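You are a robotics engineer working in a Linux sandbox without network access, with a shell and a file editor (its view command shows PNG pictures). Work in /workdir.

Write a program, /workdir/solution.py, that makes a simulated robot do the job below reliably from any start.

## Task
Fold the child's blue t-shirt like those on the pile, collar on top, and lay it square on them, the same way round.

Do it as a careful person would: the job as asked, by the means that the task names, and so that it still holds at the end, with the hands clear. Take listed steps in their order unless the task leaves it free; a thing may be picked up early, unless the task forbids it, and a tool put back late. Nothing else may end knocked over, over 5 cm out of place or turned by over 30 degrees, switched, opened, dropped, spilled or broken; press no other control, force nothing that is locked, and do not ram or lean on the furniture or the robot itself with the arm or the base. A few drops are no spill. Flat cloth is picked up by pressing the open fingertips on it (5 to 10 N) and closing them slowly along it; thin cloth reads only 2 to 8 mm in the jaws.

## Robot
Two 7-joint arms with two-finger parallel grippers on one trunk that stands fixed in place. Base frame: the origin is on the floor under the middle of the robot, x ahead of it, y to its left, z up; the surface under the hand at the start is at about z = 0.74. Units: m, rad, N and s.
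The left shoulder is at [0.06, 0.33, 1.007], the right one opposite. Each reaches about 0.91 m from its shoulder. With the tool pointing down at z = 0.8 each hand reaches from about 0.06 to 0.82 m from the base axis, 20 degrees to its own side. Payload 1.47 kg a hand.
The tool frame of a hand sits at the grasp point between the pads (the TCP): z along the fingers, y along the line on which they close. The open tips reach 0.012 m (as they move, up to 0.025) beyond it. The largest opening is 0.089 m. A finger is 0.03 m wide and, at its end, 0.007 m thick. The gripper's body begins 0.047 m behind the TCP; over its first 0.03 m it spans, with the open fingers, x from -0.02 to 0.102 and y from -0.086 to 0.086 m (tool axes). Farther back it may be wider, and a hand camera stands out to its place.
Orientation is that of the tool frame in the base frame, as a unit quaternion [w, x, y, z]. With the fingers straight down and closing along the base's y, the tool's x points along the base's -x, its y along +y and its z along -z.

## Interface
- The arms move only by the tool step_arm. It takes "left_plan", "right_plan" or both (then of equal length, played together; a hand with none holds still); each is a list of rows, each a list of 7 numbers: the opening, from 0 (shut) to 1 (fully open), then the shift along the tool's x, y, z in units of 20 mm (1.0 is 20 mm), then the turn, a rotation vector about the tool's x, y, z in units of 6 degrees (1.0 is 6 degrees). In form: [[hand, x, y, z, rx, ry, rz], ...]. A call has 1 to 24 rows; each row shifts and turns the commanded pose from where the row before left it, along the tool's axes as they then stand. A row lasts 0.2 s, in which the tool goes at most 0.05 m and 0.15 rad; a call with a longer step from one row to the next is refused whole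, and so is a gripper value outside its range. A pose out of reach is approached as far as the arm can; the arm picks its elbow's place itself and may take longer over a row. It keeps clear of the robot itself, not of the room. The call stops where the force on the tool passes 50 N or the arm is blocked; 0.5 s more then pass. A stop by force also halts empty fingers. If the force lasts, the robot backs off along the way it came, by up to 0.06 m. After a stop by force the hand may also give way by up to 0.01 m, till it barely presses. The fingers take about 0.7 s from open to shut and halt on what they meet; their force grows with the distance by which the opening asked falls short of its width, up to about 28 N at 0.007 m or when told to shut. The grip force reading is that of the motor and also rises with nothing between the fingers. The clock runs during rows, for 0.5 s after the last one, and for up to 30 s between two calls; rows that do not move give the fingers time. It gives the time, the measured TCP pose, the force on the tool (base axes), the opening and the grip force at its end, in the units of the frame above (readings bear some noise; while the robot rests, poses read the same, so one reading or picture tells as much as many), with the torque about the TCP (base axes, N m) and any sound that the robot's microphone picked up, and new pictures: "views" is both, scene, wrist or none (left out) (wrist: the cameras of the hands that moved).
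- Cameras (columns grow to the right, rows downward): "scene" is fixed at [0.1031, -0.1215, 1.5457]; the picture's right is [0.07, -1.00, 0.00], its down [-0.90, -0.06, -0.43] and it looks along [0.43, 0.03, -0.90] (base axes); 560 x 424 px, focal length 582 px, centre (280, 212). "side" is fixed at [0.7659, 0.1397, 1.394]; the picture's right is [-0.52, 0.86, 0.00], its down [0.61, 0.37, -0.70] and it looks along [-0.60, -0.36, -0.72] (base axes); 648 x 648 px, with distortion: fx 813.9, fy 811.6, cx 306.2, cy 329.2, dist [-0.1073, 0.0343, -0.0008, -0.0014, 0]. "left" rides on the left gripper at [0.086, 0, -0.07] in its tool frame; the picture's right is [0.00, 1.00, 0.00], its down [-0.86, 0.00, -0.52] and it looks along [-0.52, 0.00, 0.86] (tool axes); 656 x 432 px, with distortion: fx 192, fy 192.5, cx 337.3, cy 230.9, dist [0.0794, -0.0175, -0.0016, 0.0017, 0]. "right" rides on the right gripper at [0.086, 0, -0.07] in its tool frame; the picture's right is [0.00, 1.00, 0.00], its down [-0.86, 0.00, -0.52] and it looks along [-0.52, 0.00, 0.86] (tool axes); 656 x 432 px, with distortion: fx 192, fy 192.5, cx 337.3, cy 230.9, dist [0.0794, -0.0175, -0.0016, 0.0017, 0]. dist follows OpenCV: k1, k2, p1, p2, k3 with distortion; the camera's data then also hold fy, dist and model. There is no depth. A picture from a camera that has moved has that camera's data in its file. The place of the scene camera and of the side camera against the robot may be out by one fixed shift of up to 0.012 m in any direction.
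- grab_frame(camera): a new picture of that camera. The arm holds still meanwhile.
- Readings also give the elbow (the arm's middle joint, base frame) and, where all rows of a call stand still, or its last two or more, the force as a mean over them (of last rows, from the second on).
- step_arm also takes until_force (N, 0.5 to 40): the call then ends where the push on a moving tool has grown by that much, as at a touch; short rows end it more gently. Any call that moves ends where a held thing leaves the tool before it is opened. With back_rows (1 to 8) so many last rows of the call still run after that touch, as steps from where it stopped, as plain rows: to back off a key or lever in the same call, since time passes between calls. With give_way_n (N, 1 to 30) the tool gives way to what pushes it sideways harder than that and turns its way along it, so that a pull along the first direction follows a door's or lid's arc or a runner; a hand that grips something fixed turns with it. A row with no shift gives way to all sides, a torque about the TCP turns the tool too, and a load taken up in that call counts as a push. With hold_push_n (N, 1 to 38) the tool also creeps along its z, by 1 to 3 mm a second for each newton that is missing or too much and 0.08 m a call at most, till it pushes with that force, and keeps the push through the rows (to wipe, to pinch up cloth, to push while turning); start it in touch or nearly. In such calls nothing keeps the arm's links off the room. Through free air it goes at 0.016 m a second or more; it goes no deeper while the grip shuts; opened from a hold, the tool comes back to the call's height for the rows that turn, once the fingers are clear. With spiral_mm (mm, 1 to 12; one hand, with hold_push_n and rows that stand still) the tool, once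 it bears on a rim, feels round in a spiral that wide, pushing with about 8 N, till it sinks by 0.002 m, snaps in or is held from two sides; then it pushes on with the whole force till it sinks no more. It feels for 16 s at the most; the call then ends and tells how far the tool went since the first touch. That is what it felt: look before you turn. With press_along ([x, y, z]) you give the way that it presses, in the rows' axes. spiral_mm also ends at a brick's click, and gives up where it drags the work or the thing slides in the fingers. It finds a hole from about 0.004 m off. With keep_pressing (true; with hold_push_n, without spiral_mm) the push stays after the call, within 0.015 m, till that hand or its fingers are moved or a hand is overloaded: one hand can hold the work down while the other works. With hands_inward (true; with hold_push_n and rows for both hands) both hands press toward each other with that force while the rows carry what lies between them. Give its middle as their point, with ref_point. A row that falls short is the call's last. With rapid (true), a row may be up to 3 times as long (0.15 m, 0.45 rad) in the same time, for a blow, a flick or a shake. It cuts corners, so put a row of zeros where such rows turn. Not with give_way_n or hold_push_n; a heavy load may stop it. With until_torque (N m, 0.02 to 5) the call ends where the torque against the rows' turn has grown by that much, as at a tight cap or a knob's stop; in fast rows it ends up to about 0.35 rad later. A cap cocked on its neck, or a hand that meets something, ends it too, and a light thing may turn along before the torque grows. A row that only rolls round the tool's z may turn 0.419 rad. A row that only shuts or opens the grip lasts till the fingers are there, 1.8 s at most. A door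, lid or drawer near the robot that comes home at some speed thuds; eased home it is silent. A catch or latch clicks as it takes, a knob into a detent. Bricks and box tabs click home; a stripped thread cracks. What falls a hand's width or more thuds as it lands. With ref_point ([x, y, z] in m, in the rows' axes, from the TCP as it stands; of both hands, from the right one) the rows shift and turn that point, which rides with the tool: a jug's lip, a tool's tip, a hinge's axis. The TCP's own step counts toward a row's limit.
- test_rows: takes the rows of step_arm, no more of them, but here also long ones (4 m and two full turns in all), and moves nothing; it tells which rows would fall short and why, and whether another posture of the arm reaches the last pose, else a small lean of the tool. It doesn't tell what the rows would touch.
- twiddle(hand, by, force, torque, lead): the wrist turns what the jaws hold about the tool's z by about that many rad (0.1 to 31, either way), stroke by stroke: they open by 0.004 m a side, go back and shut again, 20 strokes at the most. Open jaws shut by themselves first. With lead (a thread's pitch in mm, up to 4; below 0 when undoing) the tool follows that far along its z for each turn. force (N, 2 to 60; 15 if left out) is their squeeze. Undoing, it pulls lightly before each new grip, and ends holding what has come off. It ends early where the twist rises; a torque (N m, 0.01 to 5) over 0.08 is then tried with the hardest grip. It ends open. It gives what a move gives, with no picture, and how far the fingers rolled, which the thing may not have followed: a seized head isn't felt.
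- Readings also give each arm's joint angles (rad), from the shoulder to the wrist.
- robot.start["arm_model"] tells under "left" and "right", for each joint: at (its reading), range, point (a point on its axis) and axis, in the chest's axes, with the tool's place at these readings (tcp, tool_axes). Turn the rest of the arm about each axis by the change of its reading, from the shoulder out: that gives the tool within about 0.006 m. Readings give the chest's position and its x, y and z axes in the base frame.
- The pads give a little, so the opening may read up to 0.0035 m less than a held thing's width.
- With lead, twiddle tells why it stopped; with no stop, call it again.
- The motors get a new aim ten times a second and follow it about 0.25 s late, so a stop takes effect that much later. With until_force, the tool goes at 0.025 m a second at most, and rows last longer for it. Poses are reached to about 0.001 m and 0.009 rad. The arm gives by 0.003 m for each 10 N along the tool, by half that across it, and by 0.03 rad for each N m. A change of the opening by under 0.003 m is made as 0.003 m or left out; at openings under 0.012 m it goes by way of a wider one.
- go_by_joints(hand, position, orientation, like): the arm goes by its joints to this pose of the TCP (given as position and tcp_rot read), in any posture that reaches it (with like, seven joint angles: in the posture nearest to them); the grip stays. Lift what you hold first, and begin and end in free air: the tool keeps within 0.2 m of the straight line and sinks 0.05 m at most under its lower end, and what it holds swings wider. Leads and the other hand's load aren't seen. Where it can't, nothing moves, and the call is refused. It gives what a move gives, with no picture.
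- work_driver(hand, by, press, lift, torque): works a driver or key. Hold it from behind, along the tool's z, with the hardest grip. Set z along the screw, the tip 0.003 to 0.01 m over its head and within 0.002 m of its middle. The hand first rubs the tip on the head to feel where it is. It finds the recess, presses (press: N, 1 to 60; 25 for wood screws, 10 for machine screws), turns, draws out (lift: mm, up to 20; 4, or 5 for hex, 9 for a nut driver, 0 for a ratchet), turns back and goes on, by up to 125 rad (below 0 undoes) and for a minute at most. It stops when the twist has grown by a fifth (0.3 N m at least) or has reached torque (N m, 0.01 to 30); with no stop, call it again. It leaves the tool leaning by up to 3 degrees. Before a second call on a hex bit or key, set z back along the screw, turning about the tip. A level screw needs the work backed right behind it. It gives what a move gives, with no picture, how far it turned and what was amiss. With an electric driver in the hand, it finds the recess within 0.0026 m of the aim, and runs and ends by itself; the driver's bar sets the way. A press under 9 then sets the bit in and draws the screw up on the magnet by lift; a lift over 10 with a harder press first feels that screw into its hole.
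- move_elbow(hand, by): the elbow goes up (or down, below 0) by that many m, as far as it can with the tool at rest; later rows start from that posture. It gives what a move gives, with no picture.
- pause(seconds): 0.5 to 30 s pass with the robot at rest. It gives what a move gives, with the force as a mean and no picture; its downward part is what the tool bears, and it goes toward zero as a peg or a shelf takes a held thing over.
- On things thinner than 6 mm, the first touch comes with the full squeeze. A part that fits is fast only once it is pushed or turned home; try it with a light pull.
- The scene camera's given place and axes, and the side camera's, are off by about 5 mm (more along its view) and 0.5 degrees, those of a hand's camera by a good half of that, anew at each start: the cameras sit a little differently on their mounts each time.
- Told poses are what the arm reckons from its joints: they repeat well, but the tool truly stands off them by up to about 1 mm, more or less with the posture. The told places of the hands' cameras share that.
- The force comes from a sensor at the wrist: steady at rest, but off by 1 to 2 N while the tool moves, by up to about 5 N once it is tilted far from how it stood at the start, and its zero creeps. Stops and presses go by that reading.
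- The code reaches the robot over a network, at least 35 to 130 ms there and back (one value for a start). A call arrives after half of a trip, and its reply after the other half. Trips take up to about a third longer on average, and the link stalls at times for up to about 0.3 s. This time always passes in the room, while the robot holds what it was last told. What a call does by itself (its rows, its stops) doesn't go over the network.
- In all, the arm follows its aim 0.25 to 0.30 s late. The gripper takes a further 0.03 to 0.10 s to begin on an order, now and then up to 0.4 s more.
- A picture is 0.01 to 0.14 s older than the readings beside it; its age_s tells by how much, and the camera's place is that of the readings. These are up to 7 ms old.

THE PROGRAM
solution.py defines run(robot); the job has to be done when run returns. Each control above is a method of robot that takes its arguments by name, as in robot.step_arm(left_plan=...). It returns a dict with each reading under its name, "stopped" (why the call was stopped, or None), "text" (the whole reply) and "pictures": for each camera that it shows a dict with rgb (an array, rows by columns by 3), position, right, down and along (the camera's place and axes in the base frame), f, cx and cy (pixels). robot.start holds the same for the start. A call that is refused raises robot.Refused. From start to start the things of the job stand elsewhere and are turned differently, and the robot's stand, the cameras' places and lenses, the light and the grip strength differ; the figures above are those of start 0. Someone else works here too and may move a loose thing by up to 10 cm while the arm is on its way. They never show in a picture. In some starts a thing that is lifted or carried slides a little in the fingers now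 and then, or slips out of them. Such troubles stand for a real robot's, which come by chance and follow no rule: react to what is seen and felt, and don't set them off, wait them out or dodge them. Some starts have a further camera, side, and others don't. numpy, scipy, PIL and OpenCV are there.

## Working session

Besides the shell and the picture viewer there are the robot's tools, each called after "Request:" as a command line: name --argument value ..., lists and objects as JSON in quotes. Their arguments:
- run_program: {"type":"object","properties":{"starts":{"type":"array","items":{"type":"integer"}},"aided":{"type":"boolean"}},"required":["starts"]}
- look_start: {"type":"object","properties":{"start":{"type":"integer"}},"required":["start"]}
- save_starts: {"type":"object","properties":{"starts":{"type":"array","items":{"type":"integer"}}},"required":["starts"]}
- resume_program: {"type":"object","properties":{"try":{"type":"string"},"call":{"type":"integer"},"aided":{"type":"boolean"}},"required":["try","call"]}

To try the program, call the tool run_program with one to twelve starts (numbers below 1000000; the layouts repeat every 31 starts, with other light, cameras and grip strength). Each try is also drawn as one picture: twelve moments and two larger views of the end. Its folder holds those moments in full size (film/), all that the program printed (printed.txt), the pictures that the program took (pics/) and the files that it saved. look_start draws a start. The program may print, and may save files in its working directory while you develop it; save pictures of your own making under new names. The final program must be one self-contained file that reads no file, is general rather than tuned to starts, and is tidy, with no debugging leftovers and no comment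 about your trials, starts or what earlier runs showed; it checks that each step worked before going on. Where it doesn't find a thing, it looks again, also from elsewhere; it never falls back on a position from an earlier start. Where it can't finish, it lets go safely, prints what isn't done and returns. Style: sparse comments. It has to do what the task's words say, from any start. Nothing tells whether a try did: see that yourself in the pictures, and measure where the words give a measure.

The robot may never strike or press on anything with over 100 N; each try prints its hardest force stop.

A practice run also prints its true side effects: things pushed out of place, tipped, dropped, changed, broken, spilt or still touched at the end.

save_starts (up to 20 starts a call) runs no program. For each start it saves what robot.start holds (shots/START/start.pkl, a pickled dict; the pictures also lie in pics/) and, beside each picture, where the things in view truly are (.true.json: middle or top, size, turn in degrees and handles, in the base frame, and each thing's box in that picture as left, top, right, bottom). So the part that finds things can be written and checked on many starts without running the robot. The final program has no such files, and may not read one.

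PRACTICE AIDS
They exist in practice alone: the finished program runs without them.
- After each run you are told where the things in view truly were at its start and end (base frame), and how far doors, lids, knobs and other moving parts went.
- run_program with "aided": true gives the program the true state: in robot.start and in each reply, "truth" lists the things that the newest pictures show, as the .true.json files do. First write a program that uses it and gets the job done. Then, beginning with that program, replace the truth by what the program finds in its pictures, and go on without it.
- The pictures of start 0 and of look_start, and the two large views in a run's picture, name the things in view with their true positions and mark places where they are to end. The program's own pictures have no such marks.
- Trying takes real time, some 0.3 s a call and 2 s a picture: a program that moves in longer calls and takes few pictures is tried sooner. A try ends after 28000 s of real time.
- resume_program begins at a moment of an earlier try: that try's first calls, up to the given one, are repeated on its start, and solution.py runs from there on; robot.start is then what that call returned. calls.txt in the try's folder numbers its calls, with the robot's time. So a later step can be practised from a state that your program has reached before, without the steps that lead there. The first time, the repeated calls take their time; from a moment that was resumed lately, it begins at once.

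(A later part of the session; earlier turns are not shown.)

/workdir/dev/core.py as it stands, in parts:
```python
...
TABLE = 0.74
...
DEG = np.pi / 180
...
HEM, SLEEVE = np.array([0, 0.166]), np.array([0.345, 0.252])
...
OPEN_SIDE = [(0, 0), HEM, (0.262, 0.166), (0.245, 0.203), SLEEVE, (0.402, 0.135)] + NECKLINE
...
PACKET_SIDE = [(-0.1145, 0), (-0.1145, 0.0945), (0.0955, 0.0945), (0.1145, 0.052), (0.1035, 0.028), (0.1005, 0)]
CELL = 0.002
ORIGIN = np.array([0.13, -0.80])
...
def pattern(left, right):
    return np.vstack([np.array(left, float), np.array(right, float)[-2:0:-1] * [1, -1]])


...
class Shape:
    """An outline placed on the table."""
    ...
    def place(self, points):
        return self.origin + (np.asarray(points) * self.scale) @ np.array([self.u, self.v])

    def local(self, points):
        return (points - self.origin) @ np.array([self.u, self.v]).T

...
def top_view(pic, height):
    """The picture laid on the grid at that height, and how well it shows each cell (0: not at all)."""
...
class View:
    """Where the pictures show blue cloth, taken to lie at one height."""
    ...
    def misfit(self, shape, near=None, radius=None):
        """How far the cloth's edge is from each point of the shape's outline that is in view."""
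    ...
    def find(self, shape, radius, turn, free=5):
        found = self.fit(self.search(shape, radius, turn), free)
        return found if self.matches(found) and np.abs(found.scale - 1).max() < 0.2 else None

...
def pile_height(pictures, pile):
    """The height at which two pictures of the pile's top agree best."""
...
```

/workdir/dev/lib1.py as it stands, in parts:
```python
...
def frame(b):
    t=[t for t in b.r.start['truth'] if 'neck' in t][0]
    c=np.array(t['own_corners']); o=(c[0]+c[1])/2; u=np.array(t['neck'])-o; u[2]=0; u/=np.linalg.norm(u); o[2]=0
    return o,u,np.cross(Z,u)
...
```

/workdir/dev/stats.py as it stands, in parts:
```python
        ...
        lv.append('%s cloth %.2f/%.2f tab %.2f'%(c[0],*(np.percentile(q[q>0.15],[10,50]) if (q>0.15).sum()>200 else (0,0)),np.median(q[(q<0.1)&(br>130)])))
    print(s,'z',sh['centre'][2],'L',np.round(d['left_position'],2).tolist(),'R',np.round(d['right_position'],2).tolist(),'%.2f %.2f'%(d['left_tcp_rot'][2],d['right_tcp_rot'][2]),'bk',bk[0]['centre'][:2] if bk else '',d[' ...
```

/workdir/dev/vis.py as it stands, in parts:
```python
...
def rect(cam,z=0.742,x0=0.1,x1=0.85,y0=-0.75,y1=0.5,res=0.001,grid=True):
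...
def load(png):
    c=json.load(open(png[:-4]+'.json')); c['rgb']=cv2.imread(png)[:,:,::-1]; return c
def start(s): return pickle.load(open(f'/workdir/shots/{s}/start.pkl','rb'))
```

View /workdir/start0/pics/000_scene.png

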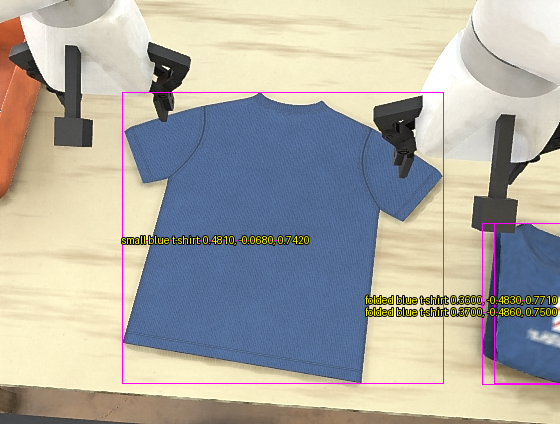

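```bash
cd /workdir; cat > dev/p1.py <<'E'
import sys,pickle,time; sys.path.insert(0,'dev')
from core import *
def draw(pics,height,shapes=(),view=None,box=(0.15,0.9,-0.72,0.55),k=1):
    tot=0;W=0
    for p in pics:
        rgb,w=top_view(p,height); tot=tot+rgb*w[...,None]; W=W+w
    im=np.uint8(np.clip(tot/np.maximum(W,1e-9)[...,None],0,255))[...,::-1].copy()
    im=cv2.resize(im,None,fx=k,fy=k,interpolation=cv2.INTER_CUBIC)
    def px(p): return np.int32(np.round(((np.asarray(p)-ORIGIN)/CELL+0.5)*k-0.5))[...,::-1]
    if view is not None:
        e=px(view.edge); im[e[:,1],e[:,0]]=(0,255,255)
    for s in shapes:
        if s is not None: cv2.polylines(im,[px(s.place(s.outline))],True,(0,0,255),1)
    a=px([box[0],box[2]]); b=px([box[1],box[3]])
    return im[max(a[1],0):b[1],max(a[0],0):b[0]][::-1,::-1]
if __name__=='__main__':
    ims=[]
    for s in (13,18,25,2):
        d=pickle.load(open(f'runs/017_start{s}/survey.pkl','rb'))
        t0=time.time()
        v=View(d['survey'],TABLE+0.002)
        t1=time.time()
        sh=v.find(Shape(pattern(OPEN_SIDE,OPEN_SIDE),np.array([0.27,0.05]),0,np.ones(2),TABLE+0.002),0.4,30*DEG)
        t=[t for t in d['truth'] if 'neck' in t][0]; c=np.array(t['own_corners'])[:,:2]
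        print(s,'%.2f %.2f'%(t1-t0,time.time()-t1),sh.origin.round(4),(c[0]+c[1])/2,round(sh.angle/DEG,2),np.degrees(np.arctan2(*(c[1]-c[0])[::-1]))-90,sh.scale,np.percentile(v.misfit(sh),[50,85,100]))
        print('   ',(sh.place([HEM*[1,-1],HEM,SLEEVE,SLEEVE*[1,-1]])-c).round(4).tolist())
        ims.append(draw(d['survey'],TABLE+0.002,[sh],v))
    cv2.imwrite('out/p.png',np.vstack([np.hstack(ims[:2]),np.hstack(ims[2:])]))
E
python dev/p1.py
```

```text
13 0.19 0.05 [0.3026 0.1851] [0.303  0.1845] -9.11 -9.659893078442337 [1.01654211 1.00149849] [0.00100085 0.00258103 0.01203502]
    [[0.0013, 0.0009], [-0.002, 0.0002], [0.0019, 0.0047], [0.0079, 0.0033]]
18 0.16 0.05 [ 0.2608 -0.0021] [0.2565 0.0025] 11.42 10.905022045234446 [0.99855109 0.99597852] [0.00101051 0.00256395 0.01133526]
    [[0.0055, -0.0032], [0.003, -0.006], [-0.0002, -0.0039], [0.0031, 0.0001]]
25 0.17 0.05 [ 0.3088 -0.0929] [ 0.3005 -0.0945] 1.27 0.8602323469173427 [0.99615483 0.98236321] [0.00095272 0.00215503 0.01221445]
    [[0.0095, 0.005], [0.0072, -0.0019], [0.0039, -0.0008], [0.0069, 0.0082]]
2 0.17 0.05 [0.2502 0.01  ] [0.247  0.0105] 6.29 6.207166957866875 [1.00364666 0.99802496] [0.00101953 0.00228415 0.01067798]
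    [[0.0034, 0.0003], [0.0031, -0.0013], [0.0028, -0.0001], [0.004, 0.0019]]
```

View /workdir/out/p.png

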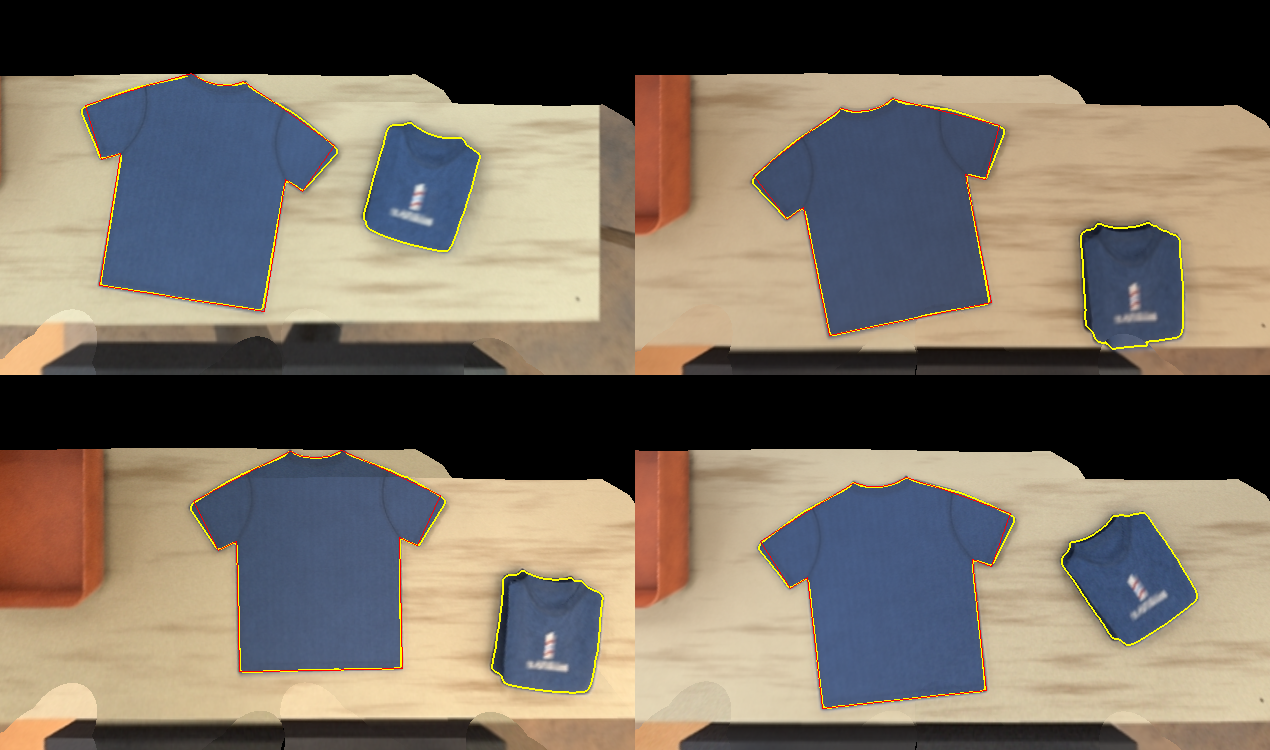

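```bash
cd /workdir; cat > dev/p2.py <<'E'
import sys,pickle,time; sys.path.insert(0,'dev')
from p1 import *
im=np.full((1000,1300,3),255,np.uint8); cols=[(255,0,0),(0,160,0),(0,0,0),(200,0,200)]
for s,col in zip((13,18,25,2),cols):
    d=pickle.load(open(f'runs/017_start{s}/survey.pkl','rb'))
    v=View(d['survey'],TABLE+0.002)
    sh=v.find(Shape(pattern(OPEN_SIDE,OPEN_SIDE),np.array([0.27,0.05]),0,np.ones(2),TABLE+0.002),0.4,30*DEG)
    e=sh.local(v.edge)/sh.scale
    for u,w in e:
        if abs(w)<0.28: cv2.circle(im,(int(20+abs(w)*2000),int(950-u*2000)),1,col,-1)
    p=max((t for t in d['truth'] if 'folded' in t['name']),key=lambda t:t['centre'][2])
    P=Shape(pattern(PACKET_SIDE,PACKET_SIDE),np.array(p['centre'][:2]),(p['yaw']+90)*DEG,np.ones(2),0.776)
    print(s,pile_height(d['pile'],P))
    for h in (0.771,0.776,0.782):
        v=View(d['pile'],h); f=v.find(P,0.1,20*DEG); print('  ',h,(f.origin-P.origin).round(4),round((f.angle-P.angle)/DEG,1),f.scale.round(3),np.percentile(v.misfit(f),[50,85,100]).round(4))
    v=View(d['pile'],0.776); f=v.find(P,0.1,20*DEG,3)
    for u,w in f.local(v.edge):
        if abs(w)<0.14 and abs(u)<0.15: cv2.circle(im,(int(950-w*2500),int(400-u*2500)),1,col,-1)
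cv2.polylines(im,[np.int32([(20+w*2000,950-u*2000) for u,w in OPEN_SIDE])],False,(0,0,255),1)
cv2.polylines(im,[np.int32([(950-w*2500,400-u*2500) for u,w in pattern(PACKET_SIDE,PACKET_SIDE)])],True,(0,0,255),1)
for u in np.arange(0,0.47,0.05):
    for w in np.arange(0,0.3,0.05): cv2.drawMarker(im,(int(20+w*2000),int(950-u*2000)),(150,150,150),0,8)
cv2.imwrite('out/p.png',im)
ims=[]
for s in (13,18,25,2):
    d=pickle.load(open(f'runs/017_start{s}/survey.pkl','rb'))
    p=max((t for t in d['truth'] if 'folded' in t['name']),key=lambda t:t['centre'][2]); c=p['centre']
    P=Shape(pattern(PACKET_SIDE,PACKET_SIDE),np.array(p['centre'][:2]),(p['yaw']+90)*DEG,np.ones(2),0.776)
    ims.append(np.vstack([draw([q],0.776,[P],View([q],0.776),(c[0]-0.16,c[0]+0.16,c[1]-0.16,c[1]+0.16),2)[:318,:318] for q in d['pile']]))
cv2.imwrite('out/q.png',np.hstack(ims))
E
python dev/p2.py
```

```text
13 0.777
   0.771 [ 0.0069 -0.0014] 0.7 [0.968 0.948] [0.001  0.0028 0.0126]
   0.776 [ 0.0083 -0.0013] 0.6 [0.953 0.937] [0.001  0.0025 0.0117]
   0.782 [ 0.0097 -0.0011] 0.7 [0.935 0.925] [0.001  0.0026 0.0119]
18 0.774
   0.771 [ 0.0052 -0.0021] -0.2 [0.956 0.931] [0.0009 0.0021 0.0115]
   0.776 [ 0.0063 -0.002 ] -0.1 [0.942 0.921] [0.001  0.0026 0.0116]
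   0.782 [ 0.0078 -0.0018] -0.2 [0.923 0.908] [0.001  0.002  0.0114]Traceback (most recent call last):
  File "/workdir/dev/p2.py", line 17, in <module>
    for u,w in f.local(v.edge):
               ^^^^^^^
AttributeError: 'NoneType' object has no attribute 'local'
```

View /workdir/out/p.png

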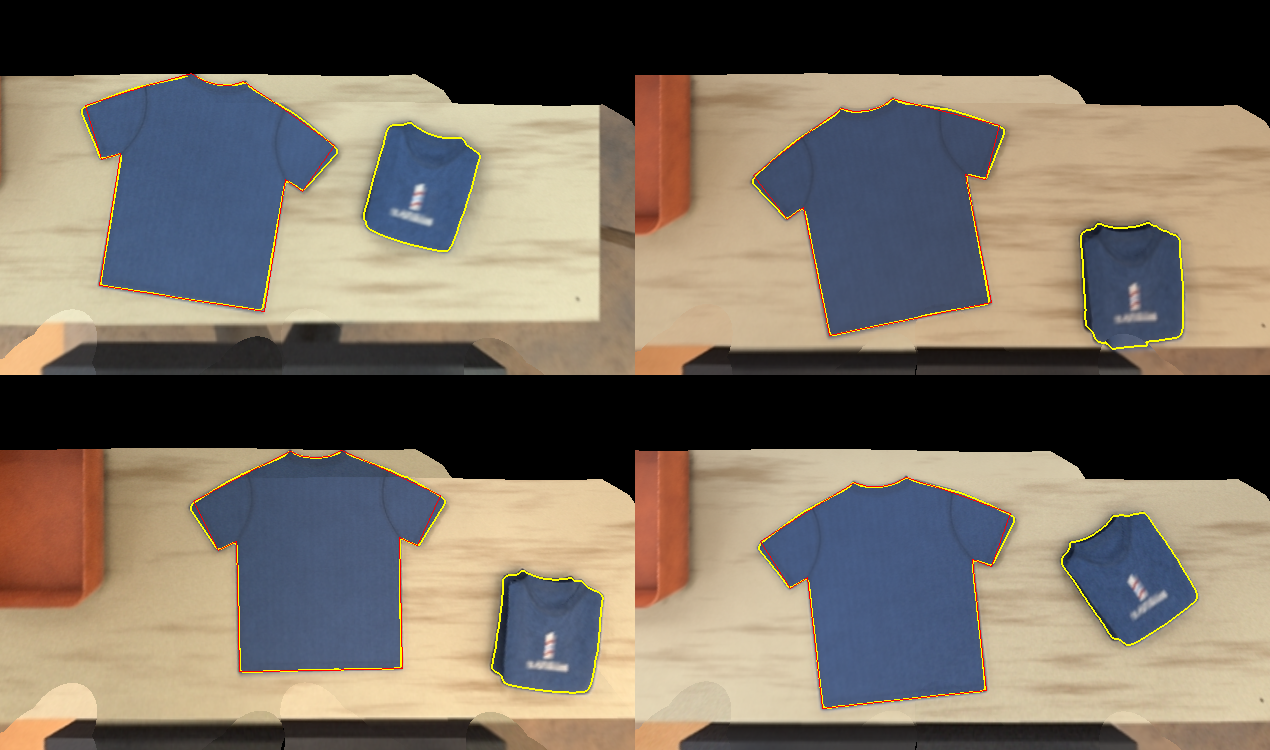

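View /workdir/out/q.png

```text
The path /workdir/out/q.png does not exist. Please provide a valid path.
```

```bash
cd /workdir; sed -i 's/f=v.find(P,0.1,20\*DEG,3)/f=v.fit(P,3)/; s/f=v.find(P,0.1,20\*DEG);/f=v.fit(P);/' dev/p2.py; python dev/p2.py
```

```text
13 0.777
   0.771 [ 0.0069 -0.0014] 0.7 [0.968 0.948] [0.001  0.0028 0.0126]
   0.776 [ 0.0083 -0.0013] 0.6 [0.953 0.937] [0.001  0.0025 0.0117]
   0.782 [ 0.0097 -0.0011] 0.7 [0.935 0.925] [0.001  0.0026 0.0119]
18 0.774
   0.771 [ 0.0052 -0.0021] -0.2 [0.956 0.931] [0.0009 0.0021 0.0115]
   0.776 [ 0.0063 -0.002 ] -0.2 [0.942 0.921] [0.001  0.0026 0.0116]
   0.782 [ 0.0078 -0.0018] -0.2 [0.923 0.908] [0.001  0.002  0.0114]
25 0.771
   0.771 [0.0078 0.0042] 0.7 [0.947 0.928] [0.0009 0.0023 0.0111]
   0.776 [0.009  0.0043] 0.5 [0.931 0.918] [0.0011 0.0022 0.0116]
   0.782 [0.0105 0.0042] 0.7 [0.914 0.906] [0.001  0.0021 0.0115]
2 0.777
   0.771 [0.0033 0.0001] -0.6 [0.964 0.932] [0.0012 0.0027 0.0113]
   0.776 [0.0047 0.0003] -0.6 [0.952 0.921] [0.0012 0.0029 0.0117]
   0.782 [0.0065 0.0004] -0.5 [0.937 0.907] [0.0012 0.0031 0.0117]
```

View /workdir/out/p.png

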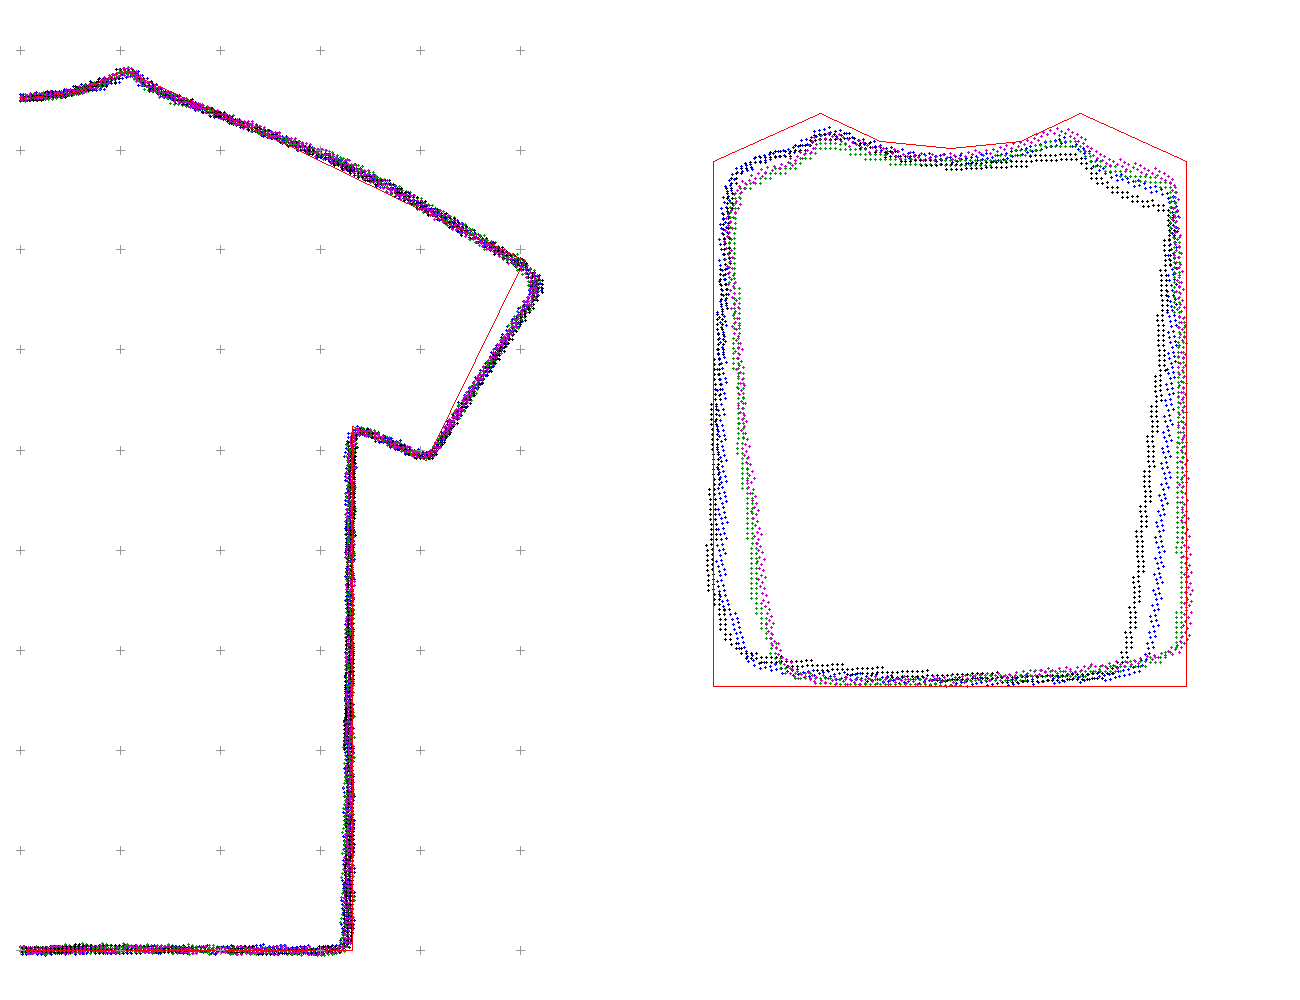

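View /workdir/out/q.png

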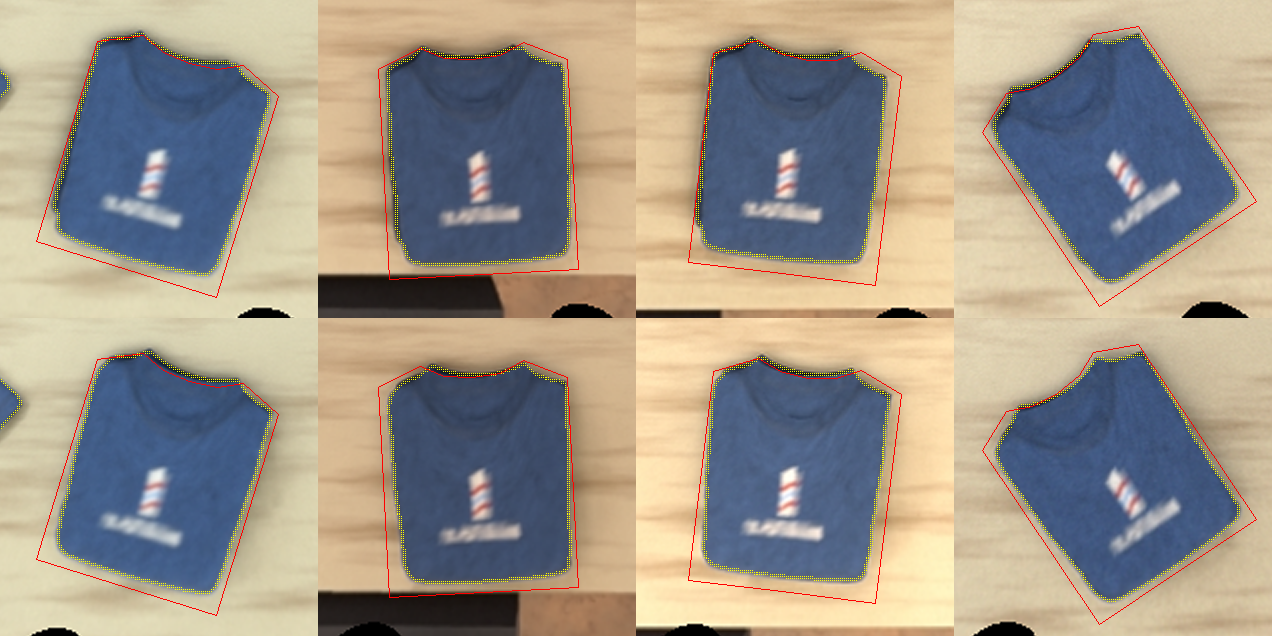

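```bash
cd /workdir; cat dev/e5.py dev/e6.py dev/e8.py | cut -c1-200; cat > dev/p3.py <<'E'
import sys,json; sys.path.insert(0,'dev')
from vis import *
L=json.load(open('dev/layouts.json')); print(type(L), (L[0] if isinstance(L,list) else list(L.items())[0]))
E
python dev/p3.py | cut -c1-900; ls shots/0 shots/0/pics
```

```text
def run(robot):
    b=Bot(robot); o,u,v=frame(b); print('FRAME',o.tolist(),u.tolist())
    L=np.array([0.5,0.28,0.95]); R=np.array([0.33,-0.1,0.92])
    b.go('pre',left=[(L,down(rad(a)),0.35) for a in (90,180)],right=[(R,down(-rad(a)),0.35) for a in (90,180)],turn=0.14)
    side_fold(b,o,u,v,1,'right','left')
    b.go('swap',left=[([0.5,0.3,0.92],down(np.pi)),([0.3,0.2,0.9],)],right=[([0.35,-0.18,0.92],down(np.pi)),([0.55,-0.18,0.9],)])
    side_fold(b,o,u,v,-1,'left','right')
    b.go('look',left=([0.45,0.25,1.0],down(np.pi),1),right=([0.45,-0.15,1.0],down(np.pi),1))
    b.snap('left','right','scene','side')
    b.truth()
def run(robot):
    b=Bot(robot)
    o=np.array([0.2405,0.0555,0]); u=np.array([1.0,0,0]); v=np.cross(Z,u)
    turn_to(b,{'left':([0.3,0.18,0.88],np.pi,rad(270),0.4),'right':([0.3,-0.07,0.88],-np.pi,-rad(270),0.4)})
    cross_fold(b,o,u,v,1,0.0,0.205)
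    b.go('look',left=([0.52,0.2,0.95],None,1),right=([0.52,-0.1,0.95],None,1))
    b.snap('left','right','scene','side')
    b.truth()
def run(robot):
    b=Bot(robot)
    o=np.array([0.2405,0.0555,0]); u=np.array([1.0,0,0]); v=np.cross(Z,u)
    turn_to(b,{'left':([0.55,0.18,0.88],np.pi,rad(270),0.4),'right':([0.55,-0.07,0.88],-np.pi,-rad(270),0.4)})
    cross_fold(b,o,u,v,-1,0.428,0.200,loss=0.028,bite=0.028)
    b.go('up',left=([0.35,0.25,0.95],None,1),right=([0.35,-0.12,0.95],None,1))
    b.snap('left','right','scene','side')
    b.go('watch',left=lookat(np.array([0.36,0.33,0.93]),[0.34,0.05,0.77]))
    b.snap('left')
    b.truth()
<class 'dict'> ('0', {'hem': [0.2505, -0.0465], 'a': -0.09336934284650059, 'pc': [0.36, -0.483], 'pa': -0.17453292519943295})
shots/0:
pics
start.pkl

shots/0/pics:
000_left.json
000_left.png
000_left.true.json
000_right.json
000_right.png
000_right.true.json
000_scene.json
000_scene.png
000_scene.true.json
000_side.json
000_side.png
000_side.true.json
```

```bash
cd /workdir; cat > dev/p3.py <<'E'
import sys,json; sys.path.insert(0,'dev')
from vis import *
L=json.load(open('dev/layouts.json')); ims=[]
for s in range(31):
    l=L[str(s)]; pc=np.array(l['pc']); pa=l['pa']; u=np.array([np.cos(pa),np.sin(pa)]); v=np.array([-u[1],u[0]])
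    st=start(s); im=rect(st['pictures']['right'],0.74,0.15,1.15,-1.05,0.0,0.005,False)
    for c,col in ((pc,(0,0,255)),(pc+0.275*u,(0,255,0))):
        q=np.array([c+a*u*0.11+b*v*0.095 for a,b in((1,1),(1,-1),(-1,-1),(-1,1))])
        cv2.polylines(im,[np.int32(np.c_[(0-q[:,1])/0.005,(1.15-q[:,0])/0.005])],True,col,1)
    cv2.putText(im,str(s),(2,14),0,0.5,(0,0,255),2); ims.append(im)
ims+= [ims[0]*0]*5
cv2.imwrite('out/p.png',np.vstack([np.hstack(ims[i:i+6]) for i in range(0,36,6)]))
E
python dev/p3.py
```

```text
(no output)
```

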